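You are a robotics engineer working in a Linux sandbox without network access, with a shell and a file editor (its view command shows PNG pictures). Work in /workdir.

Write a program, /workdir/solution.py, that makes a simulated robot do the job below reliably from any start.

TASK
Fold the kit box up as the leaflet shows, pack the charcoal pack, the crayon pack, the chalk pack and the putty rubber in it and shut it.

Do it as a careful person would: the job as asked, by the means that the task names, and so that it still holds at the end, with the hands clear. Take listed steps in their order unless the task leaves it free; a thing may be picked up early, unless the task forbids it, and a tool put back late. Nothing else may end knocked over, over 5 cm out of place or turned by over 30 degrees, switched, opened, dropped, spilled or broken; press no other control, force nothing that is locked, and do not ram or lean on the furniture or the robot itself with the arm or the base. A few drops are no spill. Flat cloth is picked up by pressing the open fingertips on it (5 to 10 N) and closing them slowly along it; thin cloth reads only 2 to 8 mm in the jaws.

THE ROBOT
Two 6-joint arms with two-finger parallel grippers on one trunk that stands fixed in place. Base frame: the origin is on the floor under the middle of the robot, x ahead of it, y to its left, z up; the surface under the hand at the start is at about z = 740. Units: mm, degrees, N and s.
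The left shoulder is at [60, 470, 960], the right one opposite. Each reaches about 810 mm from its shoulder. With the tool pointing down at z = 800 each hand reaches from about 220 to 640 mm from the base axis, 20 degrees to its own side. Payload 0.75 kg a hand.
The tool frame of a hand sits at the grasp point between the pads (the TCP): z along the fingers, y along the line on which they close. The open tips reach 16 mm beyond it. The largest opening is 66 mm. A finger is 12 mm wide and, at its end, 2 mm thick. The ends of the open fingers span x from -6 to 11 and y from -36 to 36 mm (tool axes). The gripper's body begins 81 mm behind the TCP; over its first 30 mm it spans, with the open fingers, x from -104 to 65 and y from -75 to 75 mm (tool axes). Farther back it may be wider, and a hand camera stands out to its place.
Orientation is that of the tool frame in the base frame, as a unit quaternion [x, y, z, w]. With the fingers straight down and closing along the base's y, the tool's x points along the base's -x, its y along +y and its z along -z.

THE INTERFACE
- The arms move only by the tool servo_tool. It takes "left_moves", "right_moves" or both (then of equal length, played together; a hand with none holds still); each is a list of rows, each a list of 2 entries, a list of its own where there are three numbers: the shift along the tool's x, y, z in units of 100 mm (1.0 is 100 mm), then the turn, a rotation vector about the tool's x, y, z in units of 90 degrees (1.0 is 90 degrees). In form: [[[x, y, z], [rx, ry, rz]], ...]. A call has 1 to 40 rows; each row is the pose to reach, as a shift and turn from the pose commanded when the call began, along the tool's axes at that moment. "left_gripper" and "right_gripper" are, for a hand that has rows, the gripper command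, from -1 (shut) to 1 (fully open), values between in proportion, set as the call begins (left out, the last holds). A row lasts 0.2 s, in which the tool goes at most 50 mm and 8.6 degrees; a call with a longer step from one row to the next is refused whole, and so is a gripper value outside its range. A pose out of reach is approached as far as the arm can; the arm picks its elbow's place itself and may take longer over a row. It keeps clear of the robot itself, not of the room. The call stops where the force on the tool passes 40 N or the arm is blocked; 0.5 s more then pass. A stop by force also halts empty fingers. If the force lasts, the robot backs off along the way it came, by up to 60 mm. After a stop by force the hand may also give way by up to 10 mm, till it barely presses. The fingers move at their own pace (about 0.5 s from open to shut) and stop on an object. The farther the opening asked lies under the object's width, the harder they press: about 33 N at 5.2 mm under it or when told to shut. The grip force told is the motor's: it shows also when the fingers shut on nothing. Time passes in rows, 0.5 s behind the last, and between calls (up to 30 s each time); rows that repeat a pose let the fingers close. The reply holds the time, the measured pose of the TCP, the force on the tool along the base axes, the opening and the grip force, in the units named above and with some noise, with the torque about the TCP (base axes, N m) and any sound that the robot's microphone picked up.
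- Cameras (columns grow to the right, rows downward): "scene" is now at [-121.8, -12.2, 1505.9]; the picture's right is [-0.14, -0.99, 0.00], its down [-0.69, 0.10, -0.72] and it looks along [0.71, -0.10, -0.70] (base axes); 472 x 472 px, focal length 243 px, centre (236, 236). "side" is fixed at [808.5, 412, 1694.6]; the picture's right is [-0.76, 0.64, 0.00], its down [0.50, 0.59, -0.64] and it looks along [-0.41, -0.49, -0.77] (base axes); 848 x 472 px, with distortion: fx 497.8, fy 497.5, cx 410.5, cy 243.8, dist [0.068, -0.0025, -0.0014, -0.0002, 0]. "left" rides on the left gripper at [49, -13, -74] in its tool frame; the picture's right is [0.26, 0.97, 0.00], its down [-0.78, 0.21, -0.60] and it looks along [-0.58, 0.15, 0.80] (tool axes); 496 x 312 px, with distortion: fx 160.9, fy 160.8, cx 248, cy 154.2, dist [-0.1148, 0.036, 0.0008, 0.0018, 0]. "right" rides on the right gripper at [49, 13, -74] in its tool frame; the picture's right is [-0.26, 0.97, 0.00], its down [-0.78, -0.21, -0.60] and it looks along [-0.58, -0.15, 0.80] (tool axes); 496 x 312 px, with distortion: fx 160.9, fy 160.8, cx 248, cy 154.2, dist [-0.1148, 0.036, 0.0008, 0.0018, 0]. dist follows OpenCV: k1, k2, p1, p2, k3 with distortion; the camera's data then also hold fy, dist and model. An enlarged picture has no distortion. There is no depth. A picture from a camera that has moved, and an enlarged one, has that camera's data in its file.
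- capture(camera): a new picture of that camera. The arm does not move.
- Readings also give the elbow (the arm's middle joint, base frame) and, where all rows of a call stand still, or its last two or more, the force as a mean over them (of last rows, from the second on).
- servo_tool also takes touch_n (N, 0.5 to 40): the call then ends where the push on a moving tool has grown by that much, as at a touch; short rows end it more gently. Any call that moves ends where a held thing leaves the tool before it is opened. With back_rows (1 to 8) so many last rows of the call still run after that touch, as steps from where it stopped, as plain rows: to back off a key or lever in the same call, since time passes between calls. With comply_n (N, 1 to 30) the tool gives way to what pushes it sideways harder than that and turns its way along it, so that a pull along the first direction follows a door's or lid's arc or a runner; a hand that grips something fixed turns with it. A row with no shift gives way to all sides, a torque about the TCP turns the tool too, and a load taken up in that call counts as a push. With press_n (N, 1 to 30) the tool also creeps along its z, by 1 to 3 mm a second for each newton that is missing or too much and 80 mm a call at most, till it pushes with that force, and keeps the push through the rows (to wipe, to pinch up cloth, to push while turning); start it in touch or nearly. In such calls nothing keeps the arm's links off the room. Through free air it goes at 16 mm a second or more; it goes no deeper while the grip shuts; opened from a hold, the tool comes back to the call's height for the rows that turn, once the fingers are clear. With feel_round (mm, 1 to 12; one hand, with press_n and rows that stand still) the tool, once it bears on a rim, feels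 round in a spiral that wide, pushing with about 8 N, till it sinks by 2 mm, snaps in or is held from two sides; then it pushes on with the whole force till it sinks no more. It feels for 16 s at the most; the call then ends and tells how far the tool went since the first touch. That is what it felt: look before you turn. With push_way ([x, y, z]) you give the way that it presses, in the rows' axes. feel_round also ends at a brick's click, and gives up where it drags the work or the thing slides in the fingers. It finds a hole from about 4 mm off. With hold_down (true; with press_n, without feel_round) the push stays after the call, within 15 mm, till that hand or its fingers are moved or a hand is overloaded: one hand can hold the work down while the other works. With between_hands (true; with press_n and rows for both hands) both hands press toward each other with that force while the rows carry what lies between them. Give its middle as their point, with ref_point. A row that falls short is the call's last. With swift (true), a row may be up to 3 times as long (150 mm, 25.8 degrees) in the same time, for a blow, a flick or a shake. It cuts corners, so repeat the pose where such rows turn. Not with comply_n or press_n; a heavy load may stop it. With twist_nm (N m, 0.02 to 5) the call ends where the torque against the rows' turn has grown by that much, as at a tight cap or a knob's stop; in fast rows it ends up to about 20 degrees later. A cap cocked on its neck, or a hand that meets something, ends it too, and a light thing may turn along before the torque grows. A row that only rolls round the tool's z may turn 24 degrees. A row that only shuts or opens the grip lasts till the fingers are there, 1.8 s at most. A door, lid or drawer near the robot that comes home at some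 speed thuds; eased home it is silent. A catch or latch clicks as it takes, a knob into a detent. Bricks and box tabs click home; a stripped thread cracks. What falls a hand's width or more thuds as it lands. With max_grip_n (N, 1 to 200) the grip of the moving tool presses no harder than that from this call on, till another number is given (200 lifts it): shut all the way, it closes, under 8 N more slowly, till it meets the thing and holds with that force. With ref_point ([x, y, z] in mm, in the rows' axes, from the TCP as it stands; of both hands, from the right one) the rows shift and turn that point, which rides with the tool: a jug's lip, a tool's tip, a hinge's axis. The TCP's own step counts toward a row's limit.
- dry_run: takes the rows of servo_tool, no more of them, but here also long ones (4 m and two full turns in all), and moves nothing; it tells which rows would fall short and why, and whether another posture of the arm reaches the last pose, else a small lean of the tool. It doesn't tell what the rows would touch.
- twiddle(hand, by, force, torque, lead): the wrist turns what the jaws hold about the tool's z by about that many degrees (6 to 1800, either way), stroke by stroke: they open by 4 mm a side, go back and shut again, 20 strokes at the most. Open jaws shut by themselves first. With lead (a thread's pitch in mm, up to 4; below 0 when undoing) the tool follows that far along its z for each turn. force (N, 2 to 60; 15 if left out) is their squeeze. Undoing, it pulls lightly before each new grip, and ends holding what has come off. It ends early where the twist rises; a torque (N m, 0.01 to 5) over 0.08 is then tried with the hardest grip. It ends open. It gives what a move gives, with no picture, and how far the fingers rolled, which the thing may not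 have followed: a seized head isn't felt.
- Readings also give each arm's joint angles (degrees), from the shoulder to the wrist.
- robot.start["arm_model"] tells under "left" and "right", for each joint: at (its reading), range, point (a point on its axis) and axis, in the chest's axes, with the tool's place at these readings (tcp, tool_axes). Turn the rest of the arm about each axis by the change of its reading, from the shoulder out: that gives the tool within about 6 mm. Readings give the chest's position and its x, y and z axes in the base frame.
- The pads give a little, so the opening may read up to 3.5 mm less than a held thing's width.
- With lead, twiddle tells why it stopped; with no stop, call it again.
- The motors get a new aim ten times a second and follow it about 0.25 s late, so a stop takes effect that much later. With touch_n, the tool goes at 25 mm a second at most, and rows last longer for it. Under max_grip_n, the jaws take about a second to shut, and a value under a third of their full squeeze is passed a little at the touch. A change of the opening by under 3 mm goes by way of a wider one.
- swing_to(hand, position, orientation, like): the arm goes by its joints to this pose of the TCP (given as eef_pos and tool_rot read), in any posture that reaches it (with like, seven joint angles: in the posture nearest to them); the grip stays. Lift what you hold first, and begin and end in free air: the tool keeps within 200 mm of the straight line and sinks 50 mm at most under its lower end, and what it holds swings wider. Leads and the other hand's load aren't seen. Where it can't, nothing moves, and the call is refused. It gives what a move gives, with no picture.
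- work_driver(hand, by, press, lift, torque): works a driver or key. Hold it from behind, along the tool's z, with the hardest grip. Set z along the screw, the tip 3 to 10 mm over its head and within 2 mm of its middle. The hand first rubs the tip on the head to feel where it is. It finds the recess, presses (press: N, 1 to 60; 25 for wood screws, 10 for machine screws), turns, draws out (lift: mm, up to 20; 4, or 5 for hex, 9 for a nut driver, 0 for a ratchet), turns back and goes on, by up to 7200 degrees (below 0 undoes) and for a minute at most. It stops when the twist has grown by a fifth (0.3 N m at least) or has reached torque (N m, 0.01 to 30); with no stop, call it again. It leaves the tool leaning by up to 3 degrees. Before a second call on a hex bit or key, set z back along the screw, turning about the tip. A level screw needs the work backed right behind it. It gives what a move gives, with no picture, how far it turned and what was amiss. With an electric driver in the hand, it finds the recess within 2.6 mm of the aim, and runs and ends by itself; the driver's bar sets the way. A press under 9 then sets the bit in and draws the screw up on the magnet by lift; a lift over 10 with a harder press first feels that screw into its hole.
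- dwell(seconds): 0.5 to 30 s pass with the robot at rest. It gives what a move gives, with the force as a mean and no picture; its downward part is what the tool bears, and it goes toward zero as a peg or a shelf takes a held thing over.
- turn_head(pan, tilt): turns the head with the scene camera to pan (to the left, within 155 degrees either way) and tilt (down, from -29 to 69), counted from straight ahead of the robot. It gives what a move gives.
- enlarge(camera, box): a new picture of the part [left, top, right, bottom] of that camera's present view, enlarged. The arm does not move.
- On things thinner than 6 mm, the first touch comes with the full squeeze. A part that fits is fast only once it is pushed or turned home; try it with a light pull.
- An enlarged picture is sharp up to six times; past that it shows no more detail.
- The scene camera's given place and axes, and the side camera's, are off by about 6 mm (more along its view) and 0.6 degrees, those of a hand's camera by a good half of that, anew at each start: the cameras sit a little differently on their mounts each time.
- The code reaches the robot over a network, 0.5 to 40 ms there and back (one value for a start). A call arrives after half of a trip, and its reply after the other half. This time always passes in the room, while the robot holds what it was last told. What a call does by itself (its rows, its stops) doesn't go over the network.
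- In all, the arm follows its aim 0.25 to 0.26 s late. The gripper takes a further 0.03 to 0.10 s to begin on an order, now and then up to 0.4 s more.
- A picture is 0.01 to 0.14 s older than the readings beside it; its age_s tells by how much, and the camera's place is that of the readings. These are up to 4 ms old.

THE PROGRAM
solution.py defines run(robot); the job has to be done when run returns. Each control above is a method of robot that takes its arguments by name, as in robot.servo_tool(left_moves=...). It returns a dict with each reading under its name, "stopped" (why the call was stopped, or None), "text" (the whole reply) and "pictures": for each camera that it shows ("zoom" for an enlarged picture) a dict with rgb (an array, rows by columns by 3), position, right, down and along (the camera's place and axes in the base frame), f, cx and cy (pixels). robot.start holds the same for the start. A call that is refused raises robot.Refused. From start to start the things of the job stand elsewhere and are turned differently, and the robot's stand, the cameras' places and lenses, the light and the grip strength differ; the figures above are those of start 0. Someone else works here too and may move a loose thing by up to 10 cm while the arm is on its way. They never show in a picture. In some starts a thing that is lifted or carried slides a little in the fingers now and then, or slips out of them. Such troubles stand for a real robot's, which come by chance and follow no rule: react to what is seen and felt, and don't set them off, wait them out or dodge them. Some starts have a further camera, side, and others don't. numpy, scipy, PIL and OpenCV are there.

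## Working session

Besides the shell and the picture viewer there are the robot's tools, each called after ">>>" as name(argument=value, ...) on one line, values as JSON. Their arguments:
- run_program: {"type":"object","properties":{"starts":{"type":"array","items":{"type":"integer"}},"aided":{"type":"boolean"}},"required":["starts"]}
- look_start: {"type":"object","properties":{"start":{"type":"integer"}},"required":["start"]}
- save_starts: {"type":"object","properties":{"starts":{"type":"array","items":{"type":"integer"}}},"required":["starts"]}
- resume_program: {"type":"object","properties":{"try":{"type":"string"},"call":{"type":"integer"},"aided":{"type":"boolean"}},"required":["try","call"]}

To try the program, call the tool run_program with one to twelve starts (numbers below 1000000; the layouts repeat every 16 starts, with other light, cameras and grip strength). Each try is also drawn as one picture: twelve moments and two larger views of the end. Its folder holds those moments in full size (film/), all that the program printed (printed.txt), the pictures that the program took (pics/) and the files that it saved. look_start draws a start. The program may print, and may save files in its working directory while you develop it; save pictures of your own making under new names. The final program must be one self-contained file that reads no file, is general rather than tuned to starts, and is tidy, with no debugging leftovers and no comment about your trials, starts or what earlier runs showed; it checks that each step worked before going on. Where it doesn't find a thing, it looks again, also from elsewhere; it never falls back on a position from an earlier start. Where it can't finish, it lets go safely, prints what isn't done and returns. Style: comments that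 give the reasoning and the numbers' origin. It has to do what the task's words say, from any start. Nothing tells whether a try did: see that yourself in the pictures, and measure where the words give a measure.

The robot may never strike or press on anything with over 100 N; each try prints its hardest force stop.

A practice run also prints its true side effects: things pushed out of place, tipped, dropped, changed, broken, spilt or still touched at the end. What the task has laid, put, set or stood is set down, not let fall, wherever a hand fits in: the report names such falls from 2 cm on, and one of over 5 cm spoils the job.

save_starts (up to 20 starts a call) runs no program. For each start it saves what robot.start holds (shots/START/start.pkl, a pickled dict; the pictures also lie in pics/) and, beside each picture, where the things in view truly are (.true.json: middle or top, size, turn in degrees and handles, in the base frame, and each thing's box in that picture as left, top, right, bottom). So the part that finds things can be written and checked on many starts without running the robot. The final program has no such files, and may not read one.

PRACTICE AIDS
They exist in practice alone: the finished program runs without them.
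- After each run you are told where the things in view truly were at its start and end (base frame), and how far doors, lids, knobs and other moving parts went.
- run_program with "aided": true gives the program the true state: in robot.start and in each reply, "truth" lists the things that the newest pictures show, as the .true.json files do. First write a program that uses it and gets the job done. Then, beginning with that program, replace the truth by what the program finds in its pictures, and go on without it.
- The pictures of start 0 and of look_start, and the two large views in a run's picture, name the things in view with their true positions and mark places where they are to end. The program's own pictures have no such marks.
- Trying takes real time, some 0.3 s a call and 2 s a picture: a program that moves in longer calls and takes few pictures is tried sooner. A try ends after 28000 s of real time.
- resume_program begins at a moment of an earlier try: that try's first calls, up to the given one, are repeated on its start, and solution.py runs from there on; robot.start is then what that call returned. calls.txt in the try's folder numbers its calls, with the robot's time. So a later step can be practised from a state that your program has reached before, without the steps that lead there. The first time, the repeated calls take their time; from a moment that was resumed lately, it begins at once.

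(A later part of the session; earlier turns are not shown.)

```bash
cd /workdir; cat src/i_job.py; cat src/g_lid.py
```

```text
# ---------------------------------------------------------------------------------------------------- the job
# For each kind of panel: the angle at which it is to rest, the least that will do, and what is added to the angle at
# which it is held for the give of fingers and box.  The wings lean in a little, so as to pass the sides; the flap
# stays short of square, since only its rubbing on the inner wall keeps the lid shut.
FOLDS = {'side': (91, 87, 3), 'ear': (87, 78, 0), 'wing': (98, 90, -1), 'flap': (77, 66, -1)}
# How the front wall and the lid may stand after a step, whether it has worked or not.
FRONT_STATES = [dict(zip(FRONT, angles))
                for angles in ((0, 0, 6), (42, 1, 10), (50, 53, 50), (90, 80, 100), (90, 90, 90))]
LID_STATES = [dict(back=back, lid=lid) for back, lid in [
    *product((0, 13, 30, 48), (0, 15, 30, 45, 58)), (12, 74), (68, 50), (88, 63), (88, 78), (89, 91)]]
# A step: its name, the creases that it moves (None if it leaves the box alone), a function that raises NoPlan for a box
# on which it cannot be done, and the function that does it.
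Step = namedtuple('Step', 'name creases plan act')
MOST_TRIES = 10
# Where the base best lies (x, and y toward its front) for both arms to reach all of the blank, and later of the box.
FOLDING_PLACE, PACKING_PLACE = (424, 60), (404, 25)


class Job(Packer):
    """Looks at the box, takes the step that is due by the leaflet, and looks again."""

    def __init__(self, robot):
        super().__init__(robot)
        self.tries, self.held, self.folded = Counter(), {}, set()
        self.looked = self.placed = self.squared = self.pressed = self.packed = False
        self.seatings, self.step, self.home = 0, None, FOLDING_PLACE
        self.undone = ['find the box']

    def panel_steps(self, names):
        """Steps for those of the panels that do not stand yet, the ones far from the robot first."""
        box, steps = self.known.box, []
        for name in sorted(names, key=lambda name: -box.crease(name)[0][0]):
            angle, (wanted, least, give) = box.angles[name], FOLDS[name.strip('+-').split()[-1]]
            if angle >= least:
                self.folded.add(name)
            # A crease has some play, which other steps take up.  But a wing that leans out lands on a side.
            if name in self.folded and angle > least - (4 if 'wing' in name else 15):
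                continue
            held = held_for(wanted) + give
            if name in self.held and angle > wanted - 25:
                held = min(self.held[name] + 1.3 * (wanted - angle), 172)
            creases = [crease for crease in CREASES if hangs_on(crease, name) or crease == PANELS[name][0]]
            if 'ear' in name and angle < -20 and self.tries['hook ' + name] <= 1 + self.tries['fold ' + name]:
                steps.append(Step('hook ' + name, creases, partial(self.plan_hook, name=name),
                                  partial(self.hook_ear, name)))
            elif 'ear' not in name and angle < (10 if self.tries['crack ' + name] <= self.tries['fold ' + name] else 5):
                steps.append(Step('crack ' + name, [name], partial(self.plan_panel, name=name, held=held),
                                  partial(self.crack, name)))
            else:
                plan = partial(self.plan_ear if 'ear' in name else self.plan_sweep, name=name, held=held)
                steps.append(Step('fold ' + name, creases, plan, partial(self.fold, name, wanted, held)))
        return steps

    def plan_panel(self, box, name, held):
        """A place for a crack has to do for the sweep too; the crack shoves the box by 10 mm."""
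        self.plan_crack(box, name)
        shoved = box.origin - 10 * box.crease(name)[1]
        self.plan_sweep(Box(*shoved[:2], box.yaw, {**box.angles, name: 11}), name, held)

    def fold(self, name, wanted, held):
        (self.fold_ear if 'ear' in name else self.sweep)(name, wanted, held)
        self.held[name] = held

    def front_steps(self):
        box = self.known.box
        if stands(box):
            # The wall soon springs open if its tabs are not in, so after four seatings it counts without two clicks.
            if self.pressed and (self.clicks >= 2 or self.seatings >= 4):
                self.front_home = True
                self.known.locked = [*FRONT, 'side+', 'side-', 'front ear+', 'front ear-']
                for name in self.known.locked:
                    self.known.set_crease(name, 89.5, .7)
                return []
            if not self.pressed:
                return [Step('press the front', FRONT, self.plan_press, self.press)]
            return [Step('seat the front', FRONT, self.plan_roll, self.roll)]
        self.clicks = self.seatings = 0
        if not self.squared and box.angles['front'] < 70:
            return [Step('square the sides', ['side+', 'side-'], self.plan_square, self.square)]
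        if box.angles['front'] > 28:
            return [Step('roll the front', FRONT, self.plan_roll, self.roll)]
        flat = box.angles['front'] + box.angles['inner'] < 4.5       # no fingertip gets under an edge lower than 4 mm
        if flat and self.tries['crack inner'] < 2 * self.tries['raise the front'] + 3:
            return [Step('crack inner', FRONT, partial(self.plan_crack, name='inner'), partial(self.crack, 'inner'))]
        return [Step('raise the front', FRONT, self.plan_raise, self.raise_front)]

    def square(self):
        self.square_sides()
        self.squared = True

    def roll(self):
        self.plan_roll(self.known.box)
        self.pressed = self.squared = False
        self.roll_front()
        self.seatings += 1

    def press(self):
        self.press_front()
        self.pressed = True

    def plan_rest(self, box):
        """The box stays where it is packed, so the place has to do for all that is left."""
        for name, slot in self.slots(box).items():
            if name not in self.stowed:
                self.plan_carry(slot, [(slot, 0)], box)
        self.plan_lift(box)
        self.plan_shut(box.but({'back': 13}))

    def plan_shut(self, box):
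        self.plan_swing(box)
        self.plan_tuck(box)

    def pack(self, name):
        box = self.known.box
        if not self.stowed:
            self.plan_rest(box)
        slot = self.slots(box)[name]
        self.plan_carry(slot, [(slot, 0)], box)
        try:
            self.stow(name)
        except NoPlan:
            origin = self.packs[name].origin
            if self.in_box(origin):      # it lies too close to a wall for a finger
                self.slide(name, [(slot.origin - origin) * [1, 1, 0]] * 2)
            else:                        # it takes a leaning grip where it lies, and an upright one in the box
                self.set_aside(name, box)

    def count_packs(self):
        """All four packs have to be seen in the box, and clear of the lid's way, before it is shut."""
        self.unsettle('back ear+', 'back ear-', 'wing+', 'wing-')
        views = self.look()
        for name in PACKS:
            fits = [fit_pack(view, view.pose(self.known.state), self.packs[name], self.known.box) for view in views]
            del self.stowed[name], self.packs[name]
            for found in filter(None, fits):
                if name not in self.stowed:
                    self.packs[name] = found
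                    self.enter(found)
        self.packed = len(self.stowed) == len(PACKS)

    def pack_steps(self):
        if self.home != PACKING_PLACE:
            self.home, self.placed = PACKING_PLACE, False
        for name in self.slots(self.known.box):
            if name not in self.stowed:
                return [Step('pack the ' + name, None, self.plan_rest, partial(self.pack, name))]
        return [] if self.packed else [Step('count the packs', None, None, self.count_packs)]

    def nudge(self, ear):
        self.fold_ear(ear, 87, 104)
        self.unsettle('wing+', 'wing-')

    def lid_steps(self):
        angles = self.known.box.angles
        # Unless the flap is in, the lid springs back to 60 degrees or less.  If it is, the lid still rises a little as
        # the back wall settles, so it is pressed once more in any case.
        if angles['back'] > 80 and angles['lid'] > 72:
            if self.tries['press the lid'] and angles['back'] + angles['lid'] > 176:
                return []
            if self.tries['press the lid'] < 3 * self.tries['shut the lid']:
                return [Step('press the lid', LID, self.plan_home, self.press_lid)]
        if angles['back'] > 7:
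            return [Step('shut the lid', LID, self.plan_shut, self.shut_lid)]
        # An ear that stands out by 15 degrees jams the rising wall.  The packs leave just room to take up its play.
        lifts = self.tries['lift the lid']
        nudges = [Step('nudge ' + name, [name], partial(self.plan_ear, name=name, held=104), partial(self.nudge, name))
                  for name in ('back ear+', 'back ear-')
                  if angles[name] < 80 + 5 * lifts and self.tries['nudge ' + name] <= lifts]
        return nudges or [Step('lift the lid', ['back', 'lid'], self.plan_lift, self.lift_lid)]

    def due(self):
        """The steps that may come next."""
        missing = [name for name in PACKS if name not in self.packs]
        if missing:
            return [Step('find the ' + missing[0], None, None, partial(self.seek, missing[0]))]
        if not self.front_home or len(self.folded) < 9:
            home = self.places()[0]
            for name, pack in self.packs.items():
                if self.intrusion(pack, home) > 12 and self.tries['move the ' + name] < 3:
                    return [Step('move the ' + name, None, None, partial(self.set_aside, name, home))]
        steps = []
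        if not self.front_home:
            ears = [name for name in CREASES if 'ear' in name]
            steps = self.panel_steps(['side+', 'side-']) or self.panel_steps(ears) or self.front_steps()
        if not self.tries['lift the lid']:
            steps = steps or self.panel_steps(['wing+', 'wing-', 'flap']) or self.pack_steps()
        return steps or self.lid_steps()

    def places(self):
        """Places for the box between the arms and clear of the leaflet, those with most room for both arms first."""
        box = self.known.box
        toward, found = np.sign(box.way(0, -1)[1]), []
        for x, y, yaw in product(range(354, 455, 10), (25, 60, 90, 125), range(-15, 16, 5)):
            place = Box(x, toward * y, 90 + toward * (90 + yaw), box.angles)
            if self.leaflet_gap((place.edges()[0], 0)) > 11 and x - 130 > self.table[0]:
                found.append((abs(x - self.home[0]) / 10 + abs(y - self.home[1]) / 20 + abs(yaw) / 4, place))
        if not found:
            raise Trouble('there is no room for the box')
        return [place for _, place in sorted(found, key=lambda entry: entry[0])]

    def relocate(self, steps):
        """Slides the box to where one of the steps can be done, if possible even when it lands a little off."""
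        box = self.known.box
        packs = [pack for name, pack in self.packs.items() if name not in self.stowed]
        places = [place for place in self.places() if all(
            np.min(box.toward(place, k).gaps(pack.spheres())) > 6 for pack in packs for k in (.25, .5, .75, 1))]
        errors = [(0, 0, 0), (4, 2, 1), (-4, 2, -1), (2, -2, -1)]
        for count, step, place in product((4, 2, 1), [step for step in steps if step.plan], places):
            there = np.abs(place.edges()[0] - box.edges()[0]).max() < 8
            if there and self.placed:
                continue
            try:
                for error in errors[:count]:
                    step.plan(Box(*np.add(error, [*place.origin[:2], place.yaw]), box.angles))
            except NoPlan:
                continue
            if there:
                self.placed = self.looked = True
                return
            for share in (1, .6, .3):    # a long way may take more than one hold
                try:
                    (self.tow if self.stowed else self.drag)(box.toward(place, share))
                except NoPlan:
                    continue
                self.placed = share == 1
                return
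        raise Trouble('there is no place where the hands can ' + steps[0].name)

    def take(self, steps):
        """Does the first of the steps that can be done where the box is, or else moves the box."""
        for step in steps:
            self.step, self.failures = step, self.tries[step.name]
            if self.failures >= MOST_TRIES:
                return False
            if self.placed or not step.plan:
                self.tries[step.name] += 1
                self.looked = step.creases is None
                try:
                    step.act()
                    self.step = None
                    return True
                except NoPlan:
                    if not step.plan:
                        raise
                    self.tries[step.name] -= 1
        self.step, self.failures, self.looked = None, 0, False
        self.tries['move the box to ' + steps[0].name] += 1
        if self.tries['move the box to ' + steps[0].name] > MOST_TRIES:
            return False
        self.relocate(steps)
        return True

    def withdraw(self):
        """After trouble: a pack goes back to where it was taken, the fingers let go, and the hands rise."""
        self.call('dwell', seconds=1.5)  # fingers that have lost their load take this long to shut
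        for hand in self.hands:
            hand.restart()
        for hand in self.hands:
            if hand.load and hand.width > 12:
                try:
                    self.set_down(hand, hand.load.taken)
                except Trouble:
                    self.drop_off(hand)
            hand.load = None
        for hand, shift in product(sorted(self.hands, key=lambda hand: -hand.opening), (0, 15, 30, 35)):
            try:
                if not shift and hand.opening < hand.width + 1 and hand.width > 1.5:
                    self.move(hand, [hand.aim] * 3, min(hand.width + 20, OPEN), max_grip_n=200)
                elif shift and hand.aim.p[2] < TABLE + 200 and self.clearance(hand, hand.aim) < 60:
                    away = shift * unit(UP - .5 * hand.aim.R[:, 2])
                    self.move(hand, [hand.in_reach(shifted(hand.aim, away))], max_grip_n=200)
            except Trouble:
                pass

    def drop_off(self, hand):
        """Lays a load that cannot be taken anywhere down right under the hand."""
        try:
            self.move(hand, [hand.in_reach(shifted(hand.aim, (hand.load.taken.p[2] - hand.aim.p[2]) * UP))], touch_n=12)
        except Trouble:
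            pass
        try:
            self.release(hand)
        except Trouble:
            pass

    def advance(self):
        """Looks if need be and takes one step; False when there is none to take."""
        if not self.tints:
            self.calibrate()
        elif not self.looked:
            at_front = self.tries['crack inner'] and not self.front_home
            self.look(LID_STATES if self.packed else FRONT_STATES if at_front else [])
        self.looked = True
        steps = self.due()
        self.undone = [step.name for step in steps]
        return bool(steps) and self.take(steps)

    def work(self):
        troubles = 0
        while troubles < 40:
            try:
                if not self.advance():
                    break
            except (Trouble, ValueError) as trouble:     # a fit to a picture that shows too little may have no solution
                print('%s: %s' % (self.step.name if self.step else 'between steps', trouble))
                self.known.loosen(self.step and self.step.creases or (), 12)
                self.withdraw()
                self.looked, self.step, troubles = False, None, troubles + 1
        try:
            self.park_both()
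        except Trouble:
            self.withdraw()
        if self.undone:
            print('Not done: %s, and what comes after that.' % ', '.join(self.undone))
        else:
            print('The box is packed and shut.')


def run(robot):
    Job(robot).work()


# While a fingertip pushes the lid over: angles of back wall and lid, the tip's distance from the lid's crease, and the
# tilt of the tool.  The back wall bends first, as it has the longer lever.
SWING = [(5, 0, 165, 58), (45, 8, 165, 58), (85, 14, 125, 52), (90, 35, 100, 46), (90, 60, 85, 42)]
# The same for a lid that has sprung open, with its angle counted from where it rests.  Bent any more while the back
# wall leans, it would jam its wings on the ears; so it is pushed close to its crease.
SWING_AGAIN = [(10, 0, 13, 66), (50, 0, 13, 58), (70, 4, 13, 52), (88, 9, 13, 42), (90, 14, 13, 30)]
LID = 'back', 'lid', 'flap'


def bent(box):
    return box.angles['lid'] > 26


class Closer(Folder):

    def plan_lift(self, box):
        def maker(name, flip, lean):
            def pose(angle, away=0.):
                """The fingertips reach 24 mm down on either side of a wing, and turn with it."""
                b = box.but({'back': angle})
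                (_, out, up), sign, a = b.crease(name), np.sign(PANELS[name][1][0]), b.angles[name]
                R = tool_frame(-out * cosd(a) - up * sind(a), flip * out) @ about_y(lean)
                return tip_at(b.on(name, sign * 113, 285) - away * R[:, 2], R), b
            return pose

        start = box.angles['back']
        strokes = [Plan(hand, [(make(start, 40)[0], box), make(start), make(30), make(60)], 30, abs(lean) / 15, make)
                   for hand, name, flip, lean in product(self.hands, ('wing+', 'wing-'), (1, -1), (0, 18, -18, 32, -32))
                   for make in [maker(name, flip, lean)]]
        return self.best_pair(strokes, ['wing+', 'wing-'], *self.anchors('back', [box]))

    def lift_lid(self):
        """Raises the back wall and the lid by one of its wings, so far that the fingers can then get under it."""
        box = self.known.box
        stroke, hold = self.plan_lift(box)
        hand, pose, start = stroke.hand, stroke.make, box.angles['back']
        spot = self.take_places(stroke, hold, stroke.stations[0][0])
        self.held_move(hand, spot, [pose(start)[0]])
        self.held_move(hand, spot, [hand.aim] * 5, 0, max_grip_n=15)
        self.trace(hand, 'pinched', ['back', 'lid'], True)
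        self.held_move(hand, spot, [pose(angle)[0] for angle in np.r_[start:60:4, [60] * 25]], step=16)
        self.trace(hand, 'lifted', ['back', 'lid', 'wing+', 'wing-'], True)
        self.held_move(hand, spot, [pose(angle)[0] for angle in np.arange(56, 37, -4)], step=16)
        self.held_move(hand, spot, [hand.aim] * 4 + [pose(38, 45)[0]], 30, step=15, max_grip_n=200)
        self.let_go()
        self.known.set_crease('back', 13, 6)
        self.known.set_crease('lid', 0, 4)
        self.unsettle('back ear+', 'back ear-')

    def plan_swing(self, box):
        forward = box.way(0, -1)
        table = np.add(SWING_AGAIN, (0, box.angles['lid'], 0, 0)) if bent(box) else np.array(SWING)

        def maker(u, heading, lean):
            def swing(stage, force=0., clear=0.):
                back, lid, far, tilt = along_table(table, stage)
                b = box.but({'back': back, 'lid': lid})
                R, normal = turn(lean * forward) @ tilted(forward, tilt, 1) @ about_z(heading), b.frames['lid'][0][:, 2]
                # While the lid is low, its end lies on the side of the fingers.
                under = (193 - far) * np.tan(np.arcsin(max(0, -normal @ R[:, 2])))
                return against(b.on('lid', u, 154.6 + far, -HALF), normal, R, 0, force, under + clear), b
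            return swing

        first = np.interp(box.angles['back'] + box.angles['lid'], table[:, 0] + table[:, 1], range(5))
        strokes = [Plan(hand, [(shifted(make(first, 0, 4)[0], -45 * forward), box)]
                        + [make(stage) for stage in range(min(int(first) + 1, 4), 5)],
                        0, abs(lean) / 10 + abs(u) / 30, make)
                   for hand, u, heading, lean in product(self.hands, (0, 40, -40), (90, -90), (0, 20, -20))
                   for make in [maker(u, heading, lean)]]
        return first, *self.best_pair(strokes, NAMES if bent(box) else ['lid', 'flap'],
                                      *self.anchors('back', [b for _, b in strokes[0].stations]))

    def plan_tuck(self, box):
        backward = box.way(0, 1)

        def maker(flip, lean):
            def corner(lid, opening=None, tilt=None, force=0.):
                """One fingertip lies on the lid; the other bends the flap to 105 degrees unless an opening is given."""
                b = box.but({'back': 88, 'lid': lid + 2, 'flap': 105})
                upper, lower = b.on('lid', 0, 312, -HALF), b.on('flap', 0, 377, -HALF)
                if tilt is None:
                    tilt = max(np.degrees(np.arctan2((upper - lower) @ UP, (upper - lower) @ backward)), 4)
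                opening = opening or np.linalg.norm(upper - lower)
                R = tilted(backward, tilt, flip) @ about_y(lean)
                return tip_at(upper + 3 * abs(sind(lean)) * UP, R, flip * opening / 2, -force * UP), b, opening
            return corner

        tucks = [Plan(hand, [make(44 if bent(box) else 60, 64)[:2], make(80)[:2], make(90, 64, 8)[:2]],
                      64, abs(lean) / 6, make)
                 for hand, flip, lean in product(self.hands, (1, -1), (0, 12, -12)) for make in [maker(flip, lean)]]
        stops = [Plan(hand, [(against(box.at(0, 104, 30), -backward, R, 0), tucks[0].stations[0][1])],
                      45, abs(tilt - 30) / 5)
                 for hand, tilt, heading in product(self.hands, (20, 30, 42), (90, -90))
                 for R in [tilted(-backward, tilt, 1) @ about_z(heading)]]
        return self.best_pair(tucks, NAMES, stops, NAMES)

    def shut_lid(self):
        """Pushes the lid over from behind.  One hand then takes it, while the other keeps the back wall up."""
        box = self.known.box
        (first, stroke, hold), (tuck, stop) = self.plan_swing(box), self.plan_tuck(box)
        rear, swing, front, backward, again = stroke.hand, stroke.make, tuck.hand, box.way(0, 1), bent(box)
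        spot = self.take_places(stroke, hold, stroke.stations[0][0])
        self.held_move(rear, spot, [swing(first, 0, 4)[0]])
        self.held_move(rear, spot, [swing(k, 6 if again else 2)[0] for k in np.r_[first:4:.125, [4] * 3]], step=16)
        if again:                        # this push also keeps the box from sliding off when the other hand leaves
            self.held_move(rear, spot, [swing(4, 11)[0]] * 3)
        for name, angle in (('back', 90), ('lid', 60)):
            self.known.set_crease(name, angle)
        self.trace(rear, 'swung', LID, True)
        self.take_lid(tuck, 44 if again else 60, 69 if again else 63)
        if not again:
            behind = stop.stations[0][0]
            self.move(rear, [shifted(rear.aim, 20 * UP + 40 * backward)])
            self.travel(rear, shifted(behind, 30 * UP + 30 * backward), stop.opening)
            self.move(rear, [shifted(behind, 12 * backward), behind], step=12)
            self.trace(rear, 'stop', LID, True)
        self.tuck_lid(front, tuck.make, 70 if again else 64)
        self.move(rear, [shifted(rear.aim, 15 * backward + 5 * UP)])
        self.let_go()
        self.known.set_crease('lid', 90, 6)

    def plan_home(self, box):
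        return self.plan_press(box.but({'back': 90, 'lid': 90}), -60)

    def press_lid(self):
        """Presses the lid level once its flap is behind the front wall; the flap's rubbing takes about 4 N."""
        plan = self.plan_home(self.known.box)
        hand, top = plan.hand, plan.stations[0][0]
        self.make_room(plan)
        self.arrive((hand, top, plan.opening))
        self.move(hand, [top] + [top._replace(push=-5 * UP)] * 20, step=8)
        self.trace(hand, 'pressed', LID, True)
        self.move(hand, [top, hand.backed(top)], step=12)
        self.known.set_crease('lid', 90, 6)

    def take_lid(self, tuck, first, last):
        """Brings the open fingers from the front wall round the lid's front edge, and takes it down to an angle."""
        hand, way = tuck.hand, [tuck.make(lid, 64)[0] for lid in np.arange(last, first, -4)[::-1]]
        start = tuck.make(first, 64)[0]
        self.move(hand, [shifted(hand.aim, 0), shifted(hand.aim, 25 * UP - 50 * self.known.box.way(0, 1))])
        self.travel(hand, hand.in_reach(shifted(start, -40 * start.R[:, 2] + 15 * UP)), 64)
        self.move(hand, [shifted(start, 15 * UP)] + way, step=12)
        self.trace(hand, 'taken', LID, True)

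    def tuck_lid(self, hand, corner, first):
        """Bends the flap in, so that it passes the front wall, and presses the lid home."""
        for opening in (55, corner(first)[2]):
            self.move(hand, [corner(first, opening)[0]] * 2, opening)
        self.trace(hand, 'bent', LID, True)
        self.move(hand, [corner(lid)[0] for lid in np.linspace(first, 80, 10)], step=6)
        self.trace(hand, 'tucked', LID, True)
        self.move(hand, [corner(80, corner(80)[2], 8)[0]])
        self.move(hand, [corner(81, 64, 8)[0]] * 2, 64)
        self.trace(hand, 'opened', LID, True)
        self.move(hand, [corner(90, 64, 8, 3)[0]] * 20, step=6)
        self.trace(hand, 'home', LID, True)
        self.move(hand, [corner(90, 64, 8)[0], corner(85, 64, 8)[0]], step=4)
```

```bash
cd /workdir; cat tools/lidlook.py; cat src/d2_look.py; ls runs/080_start463 runs/080_start463/pics | head -40; ls runs/080_start463/pics | tail -30
```

```text
# re-run recorded lid looks (overview + update) from a wrong belief: lidlook.py run...
exec(open('/workdir/tools/ld.py').read())
import glob,sys,json
for run in sys.argv[1:]:
    files=sorted(glob.glob(f'/workdir/runs/{run}/look*.pkl')); base=None; place=None; k=0
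    for f in files:
        d=pickle.load(open(f,'rb'))
        if not d['guesses'] or 'back' not in d['guesses'][0]: continue
        T=d['truth']; tb=T['kit box']
        if base is None: base=d['state'].copy(),d['cov'].copy(); place=[*tb['centre'][:2],tb['yaw']]
        k+=1
        if k>9: break
        views=[unpack_view(v) for v in d['views']]
        num=lambda p:int(os.path.basename(p).split('_')[0]); P=f'/workdir/runs/{run}/pics/'
        zs=[z for z in glob.glob(P+'*_zoom.png') if abs(num(z)-d['first'])<80]
        zs=[num(z) for z in zs if np.array_equal(cv2.imread(z)[...,::-1],views[0].rgb)]
        if not zs: print('no zoom',d['n']); continue
        pf=max([z for z in glob.glob(P+'*_scene.png') if num(z)<zs[0]],key=num)[:-4]
        pic=json.load(open(pf+'.json')); pic['rgb']=cv2.imread(pf+'.png')[...,::-1].copy()
        view=View('scene',pic,None,views[0].spheres,views[0].tint)
        true=[T.get('kit box '+TRUE_NAMES[c],{}).get('now',np.nan) if T.get('kit box '+TRUE_NAMES[c],{}).get('n',0)>=d['first']-2 else np.nan for c in ('back','lid')]
        out=f"{run[-3:]} {d['n']} old {int(d['ok'])} true {true[0]:.0f},{true[1]:.0f}"
        for belief in ((88,90),(13,0)):
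            w=Watcher.__new__(Watcher); w.known=Estimate(); w.known.state,w.known.cov=base[0].copy(),base[1].copy(); w.box_found=True
            w.known.locked=[*FRONT,'side+','side-','front ear+','front ear-']
            w.known.place_box(*place); w.known.set_crease('back',belief[0],10); w.known.set_crease('lid',belief[1],10); w.known.loosen(['flap'],12)
            t0=time.time(); ok1=w.locate(view,LID_STATES); t1=time.time(); b=w.known.box
            out+=f" || loc {int(ok1)} {b.angles['back']:.0f},{b.angles['lid']:.0f} e{np.linalg.norm((b.origin-tb['centre'])[:2]):.0f} {wrap(b.yaw-tb['yaw']):.0f}"
            ok=w.update(views,(12,8,5,3),LID_STATES); b=w.known.box
            out+=f" upd {int(ok)} {b.angles['back']:.0f},{b.angles['lid']:.0f} e{np.linalg.norm((b.origin-tb['centre'])[:2]):.0f} {wrap(b.yaw-tb['yaw']):.0f}"
        print(out,'%.1fs'%(t1-t0),flush=True)
        place=[*tb['centre'][:2],tb['yaw']]


# ---------------------------------------------------------------------------------------------------- looking
class Watcher(Rig):
    """Keeps the estimate of the box and of the arms' calibration up to date."""

    def __init__(self, robot):
        super().__init__(robot)
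        self.dice = np.random.default_rng(0)
        self.tints = {}                  # the card's colour in each camera
        self.last_view = {hand.name: self.view_of(hand.name, robot.start['pictures'][hand.name]) for hand in self.hands}

    def view_of(self, camera, picture):
        spheres = [np.concatenate(part) for part in zip(*(hand.spheres() for hand in self.hands))]
        joints = None if camera == 'scene' else self.hands[camera == 'right'].read
        return View(camera, picture, joints, spheres, self.tints.get(camera))

    def picture(self, camera):
        self.last_view[camera] = self.view_of(camera, self.call('capture', camera=camera)['pictures'][camera])
        return self.last_view[camera]

    def close_up(self, points):
        """An enlarged scene picture of the part that holds these points."""
        whole = self.last_view['scene']
        pixels = whole.pixels(whole.pose(self.known.state), points)
        half = min(np.ptp(pixels, axis=0).max() / 2 + 6, whole.size.min() / 2)
        middle = np.clip((pixels.min(0) + pixels.max(0)) / 2, half, whole.size - half)
        reply = self.call('enlarge', camera='scene', box=[int(n) for n in np.r_[middle - half, middle + half]])
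        return self.view_of('scene', reply['pictures']['zoom'])

    def viewpoints(self, hand, targets, count):
        """Poses, drawn at random, from which the hand's camera looks at one of the targets."""
        view = self.last_view[hand.name]
        p, R = arm_chain(hand.side, view.joints)[:2]
        eye, axes = (view.told[0] - p) @ R, R.T @ view.told[1]
        poses = []
        for _ in range(40 * count):
            R = turn(np.r_[self.dice.normal(0, 17, 2), 0]) @ about_z(self.dice.uniform(0, 360)) @ about_y(170)
            # The fingers fill the picture's lower middle, so the target is put above them.
            sight = axes @ unit([self.dice.uniform(-.3, .3), -.15, 1]) * self.dice.uniform(190, 290)
            pose = Pose(targets[self.dice.integers(len(targets))] - R @ (eye + sight), R)
            if pose.p[2] > TABLE + 85 and hand.margin(pose) > 6 and self.clearance(hand, pose) > 45:
                poses.append(pose)
                if len(poses) == count:
                    break
        return poses

    def survey(self, hand, targets, count, views):
        """Adds hand camera pictures to the views, taken from where they tell most that is not known yet."""
        information = np.linalg.inv(self.known.cov) + sum(self.known.promise(view) for view in views)
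        options = []
        for pose in self.viewpoints(hand, targets, 16 + 4 * count):
            joints = arm_joints(hand.side, pose.p, pose.R)[0]
            view = self.last_view[hand.name].moved(joints - hand.zero, [np.concatenate(part) for part in zip(
                hand.spheres(pose), self.other(hand).spheres())])
            options.append((pose, joints, self.known.promise(view)))
        while options and count:
            worth = [np.linalg.slogdet(information + gain)[1] - np.abs(joints - hand.joints).max() / 150
                     for _, joints, gain in options]
            pose, _, gain = options.pop(int(np.argmax(worth)))
            try:
                self.travel(hand, pose, OPEN, height=85)
            except NoWay:
                continue
            information, count = information + gain, count - 1
            views.append(self.picture(hand.name))

    def update(self, views, reaches, guesses=None):
        """Corrects the estimate by the views, if much of the outline, lengthwise and across, fits the result."""
        prior, first = deepcopy(self.known), None
        if guesses is not None:
            first = prior.scan(views, prior.fit(views, (20, 12, 8))[0], guesses)
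            # A crease that is far from where it was meant to be must not be drawn back there.
            for i, name in enumerate(CREASES, CREASE_AT):
                if abs(first[i] - prior.state[i]) > 2 * np.sqrt(prior.cov[i, i]) + 3:
                    prior.set_crease(name, first[i], 8)
        state, cov, wanted, fitting = prior.fit(views, reaches, first)
        if not all(np.sum(facing[fitting]) > max(8, .4 * np.sum(facing[wanted])) for facing in (ALONG, ~ALONG)):
            return False
        self.known.state, self.known.cov = state, cov
        return True

    def locate(self, view, guesses):
        """Puts the box where a scene view shows it, in one of the guessed shapes if that fits clearly better."""
        pose, box = view.pose(self.known.state), self.known.box
        find, cover = partial(find_box, table_map(view, pose), pose[0]), Silhouette(view, pose).cover
        turns = np.arange(-48, 49, 3) if self.box_found else np.arange(-180, 180, 3)
        share, found = find(box, turns)
        if guesses:
            rough = max((find(box.but(guess), np.arange(-12, 13, 6))[1] for guess in guesses), key=cover)
            other = find(rough, turns)
            if cover(other[1]) > 1.06 * cover(found):
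                share, found = other
        if share > .5:
            self.box_found = True
            self.known.place_box(*found.origin[:2], found.yaw)
            for name in CREASES:
                if found.angles[name] != box.angles[name]:
                    self.known.set_crease(name, found.angles[name])
        return share > .5

    def overview(self, guesses=()):
        """With the arms out of the way, finds the box anywhere on the table, and the packs that are in sight."""
        self.park_both()
        for tilt in (55, 45, 65):
            self.call('turn_head', pan=0, tilt=tilt)
            view = self.picture('scene')
            if self.locate(view, guesses):
                pose = view.pose(self.known.state)
                self.table, self.leaflet = find_table(view, pose), find_leaflet(view, pose) or self.leaflet
                self.note_packs(view, [name for name in PACKS if name not in self.stowed])
                return view
        raise Trouble('the box is not to be seen')

    def note_packs(self, view, names):
        """Enters those of the packs that a view shows elsewhere than they were thought to be."""
        kinds = table_map(view, view.pose(self.known.state), 9)
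        for name in names:
            pack = find_pack(kinds, name, self.table)
            if pack and (name not in self.packs or np.linalg.norm((pack.origin - self.packs[name].origin)[:2]) > 25):
                self.packs[name] = self.laid(pack)

    def laid(self, pack):
        """The pack at the height of what it lies on."""
        on_card = np.isfinite(self.known.box.first_hit(pack.origin + 12 * UP, -UP[None])[0])
        return Pack(pack.name, np.r_[pack.origin[:2], TABLE + 2 * HALF * on_card], pack.yaw)

    def calibrate(self):
        """The flat blank is a known pattern: views of it give the joints' zeros and the cameras' places."""
        self.overview()
        box = self.known.box
        views = [self.close_up(box.edges()[0])]
        for hand in self.hands:
            self.survey(hand, [box.at(u, v) for u in (-70, 70) for v in (-120, 0, 150, 300)], 6, views)
            self.park(hand)
        if not self.update(views, (40, 30, 20, 12, 8, 5, 3)):
            raise Trouble('the pictures do not fit the blank')
        self.tints = {camera: np.median([view.tint for view in views if view.camera == camera], 0)
                      for camera in {view.camera for view in views}}
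        self.packs = {}
        self.look()

    def look(self, guesses=()):
        """Measures where the box is and how its creases stand; if the pictures do not fit, with more of them."""
        for count in (1, 2, 3):
            self.overview(guesses)
            box = self.known.box
            views = [self.close_up(box.edges()[0])]
            doubt = np.diag(self.known.cov)[CREASE_AT:]
            targets = [box.at(0, 0), box.at(0, 200)] + [box.crease(name)[0] for name, d in zip(CREASES, doubt) if d > 9]
            for hand in self.hands:
                self.survey(hand, targets, count, views)
            if self.update(views, (12, 8, 5, 3), guesses):
                for name, (place, yaw) in self.stowed.items():
                    self.packs[name] = Pack(name, self.known.box.at(*place), self.known.box.yaw + yaw)
                return views
            self.known.loosen(CREASES, 4)
        raise Trouble('the pictures do not fit the box')

    def confirm(self, hand):
        """Before a hand comes down: nobody has moved the box since the last look."""
        before = self.known.box
        views = [self.close_up(before.edges()[0]), self.picture(hand.name)]
        state, _, wanted, fitting = self.known.fit(views, (6, 4, 3))
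        moved = np.linalg.norm(box_of(state).edges()[0] - before.edges()[0], axis=1).max()
        if moved > 6 or any(np.sum(facing[fitting]) < .3 * np.sum(facing[wanted]) - 3 for facing in (ALONG, ~ALONG)):
            raise Trouble('the box has been moved')
runs/080_start463:
calls.txt
film
film.png
look0033.pkl
look0040.pkl
look0071.pkl
look0093.pkl
look0115.pkl
look0139.pkl
look0157.pkl
look0179.pkl
look0201.pkl
look0224.pkl
look0243.pkl
look0262.pkl
look0286.pkl
look0305.pkl
look0328.pkl
look0348.pkl
look0371.pkl
look0389.pkl
look0412.pkl
look0430.pkl
look0449.pkl
look0471.pkl
look0493.pkl
look0515.pkl
look0555.pkl
look0572.pkl
look0594.pkl
look0617.pkl
look0640.pkl
look0662.pkl
look0688.pkl
look0711.pkl
look0733.pkl
look0756.pkl
look0774.pkl
look0825.pkl
960_zoom.json
960_zoom.png
967_scene.json
967_scene.png
968_zoom.json
968_zoom.png
970_left.json
970_left.png
972_right.json
972_right.png
974_zoom.json
974_zoom.png
975_left.json
975_left.png
977_zoom.json
977_zoom.png
982_scene.json
982_scene.png
983_zoom.json
983_zoom.png
985_left.json
985_left.png
987_right.json
987_right.png
990_zoom.json
990_zoom.png
991_left.json
991_left.png
997_zoom.json
997_zoom.png
```

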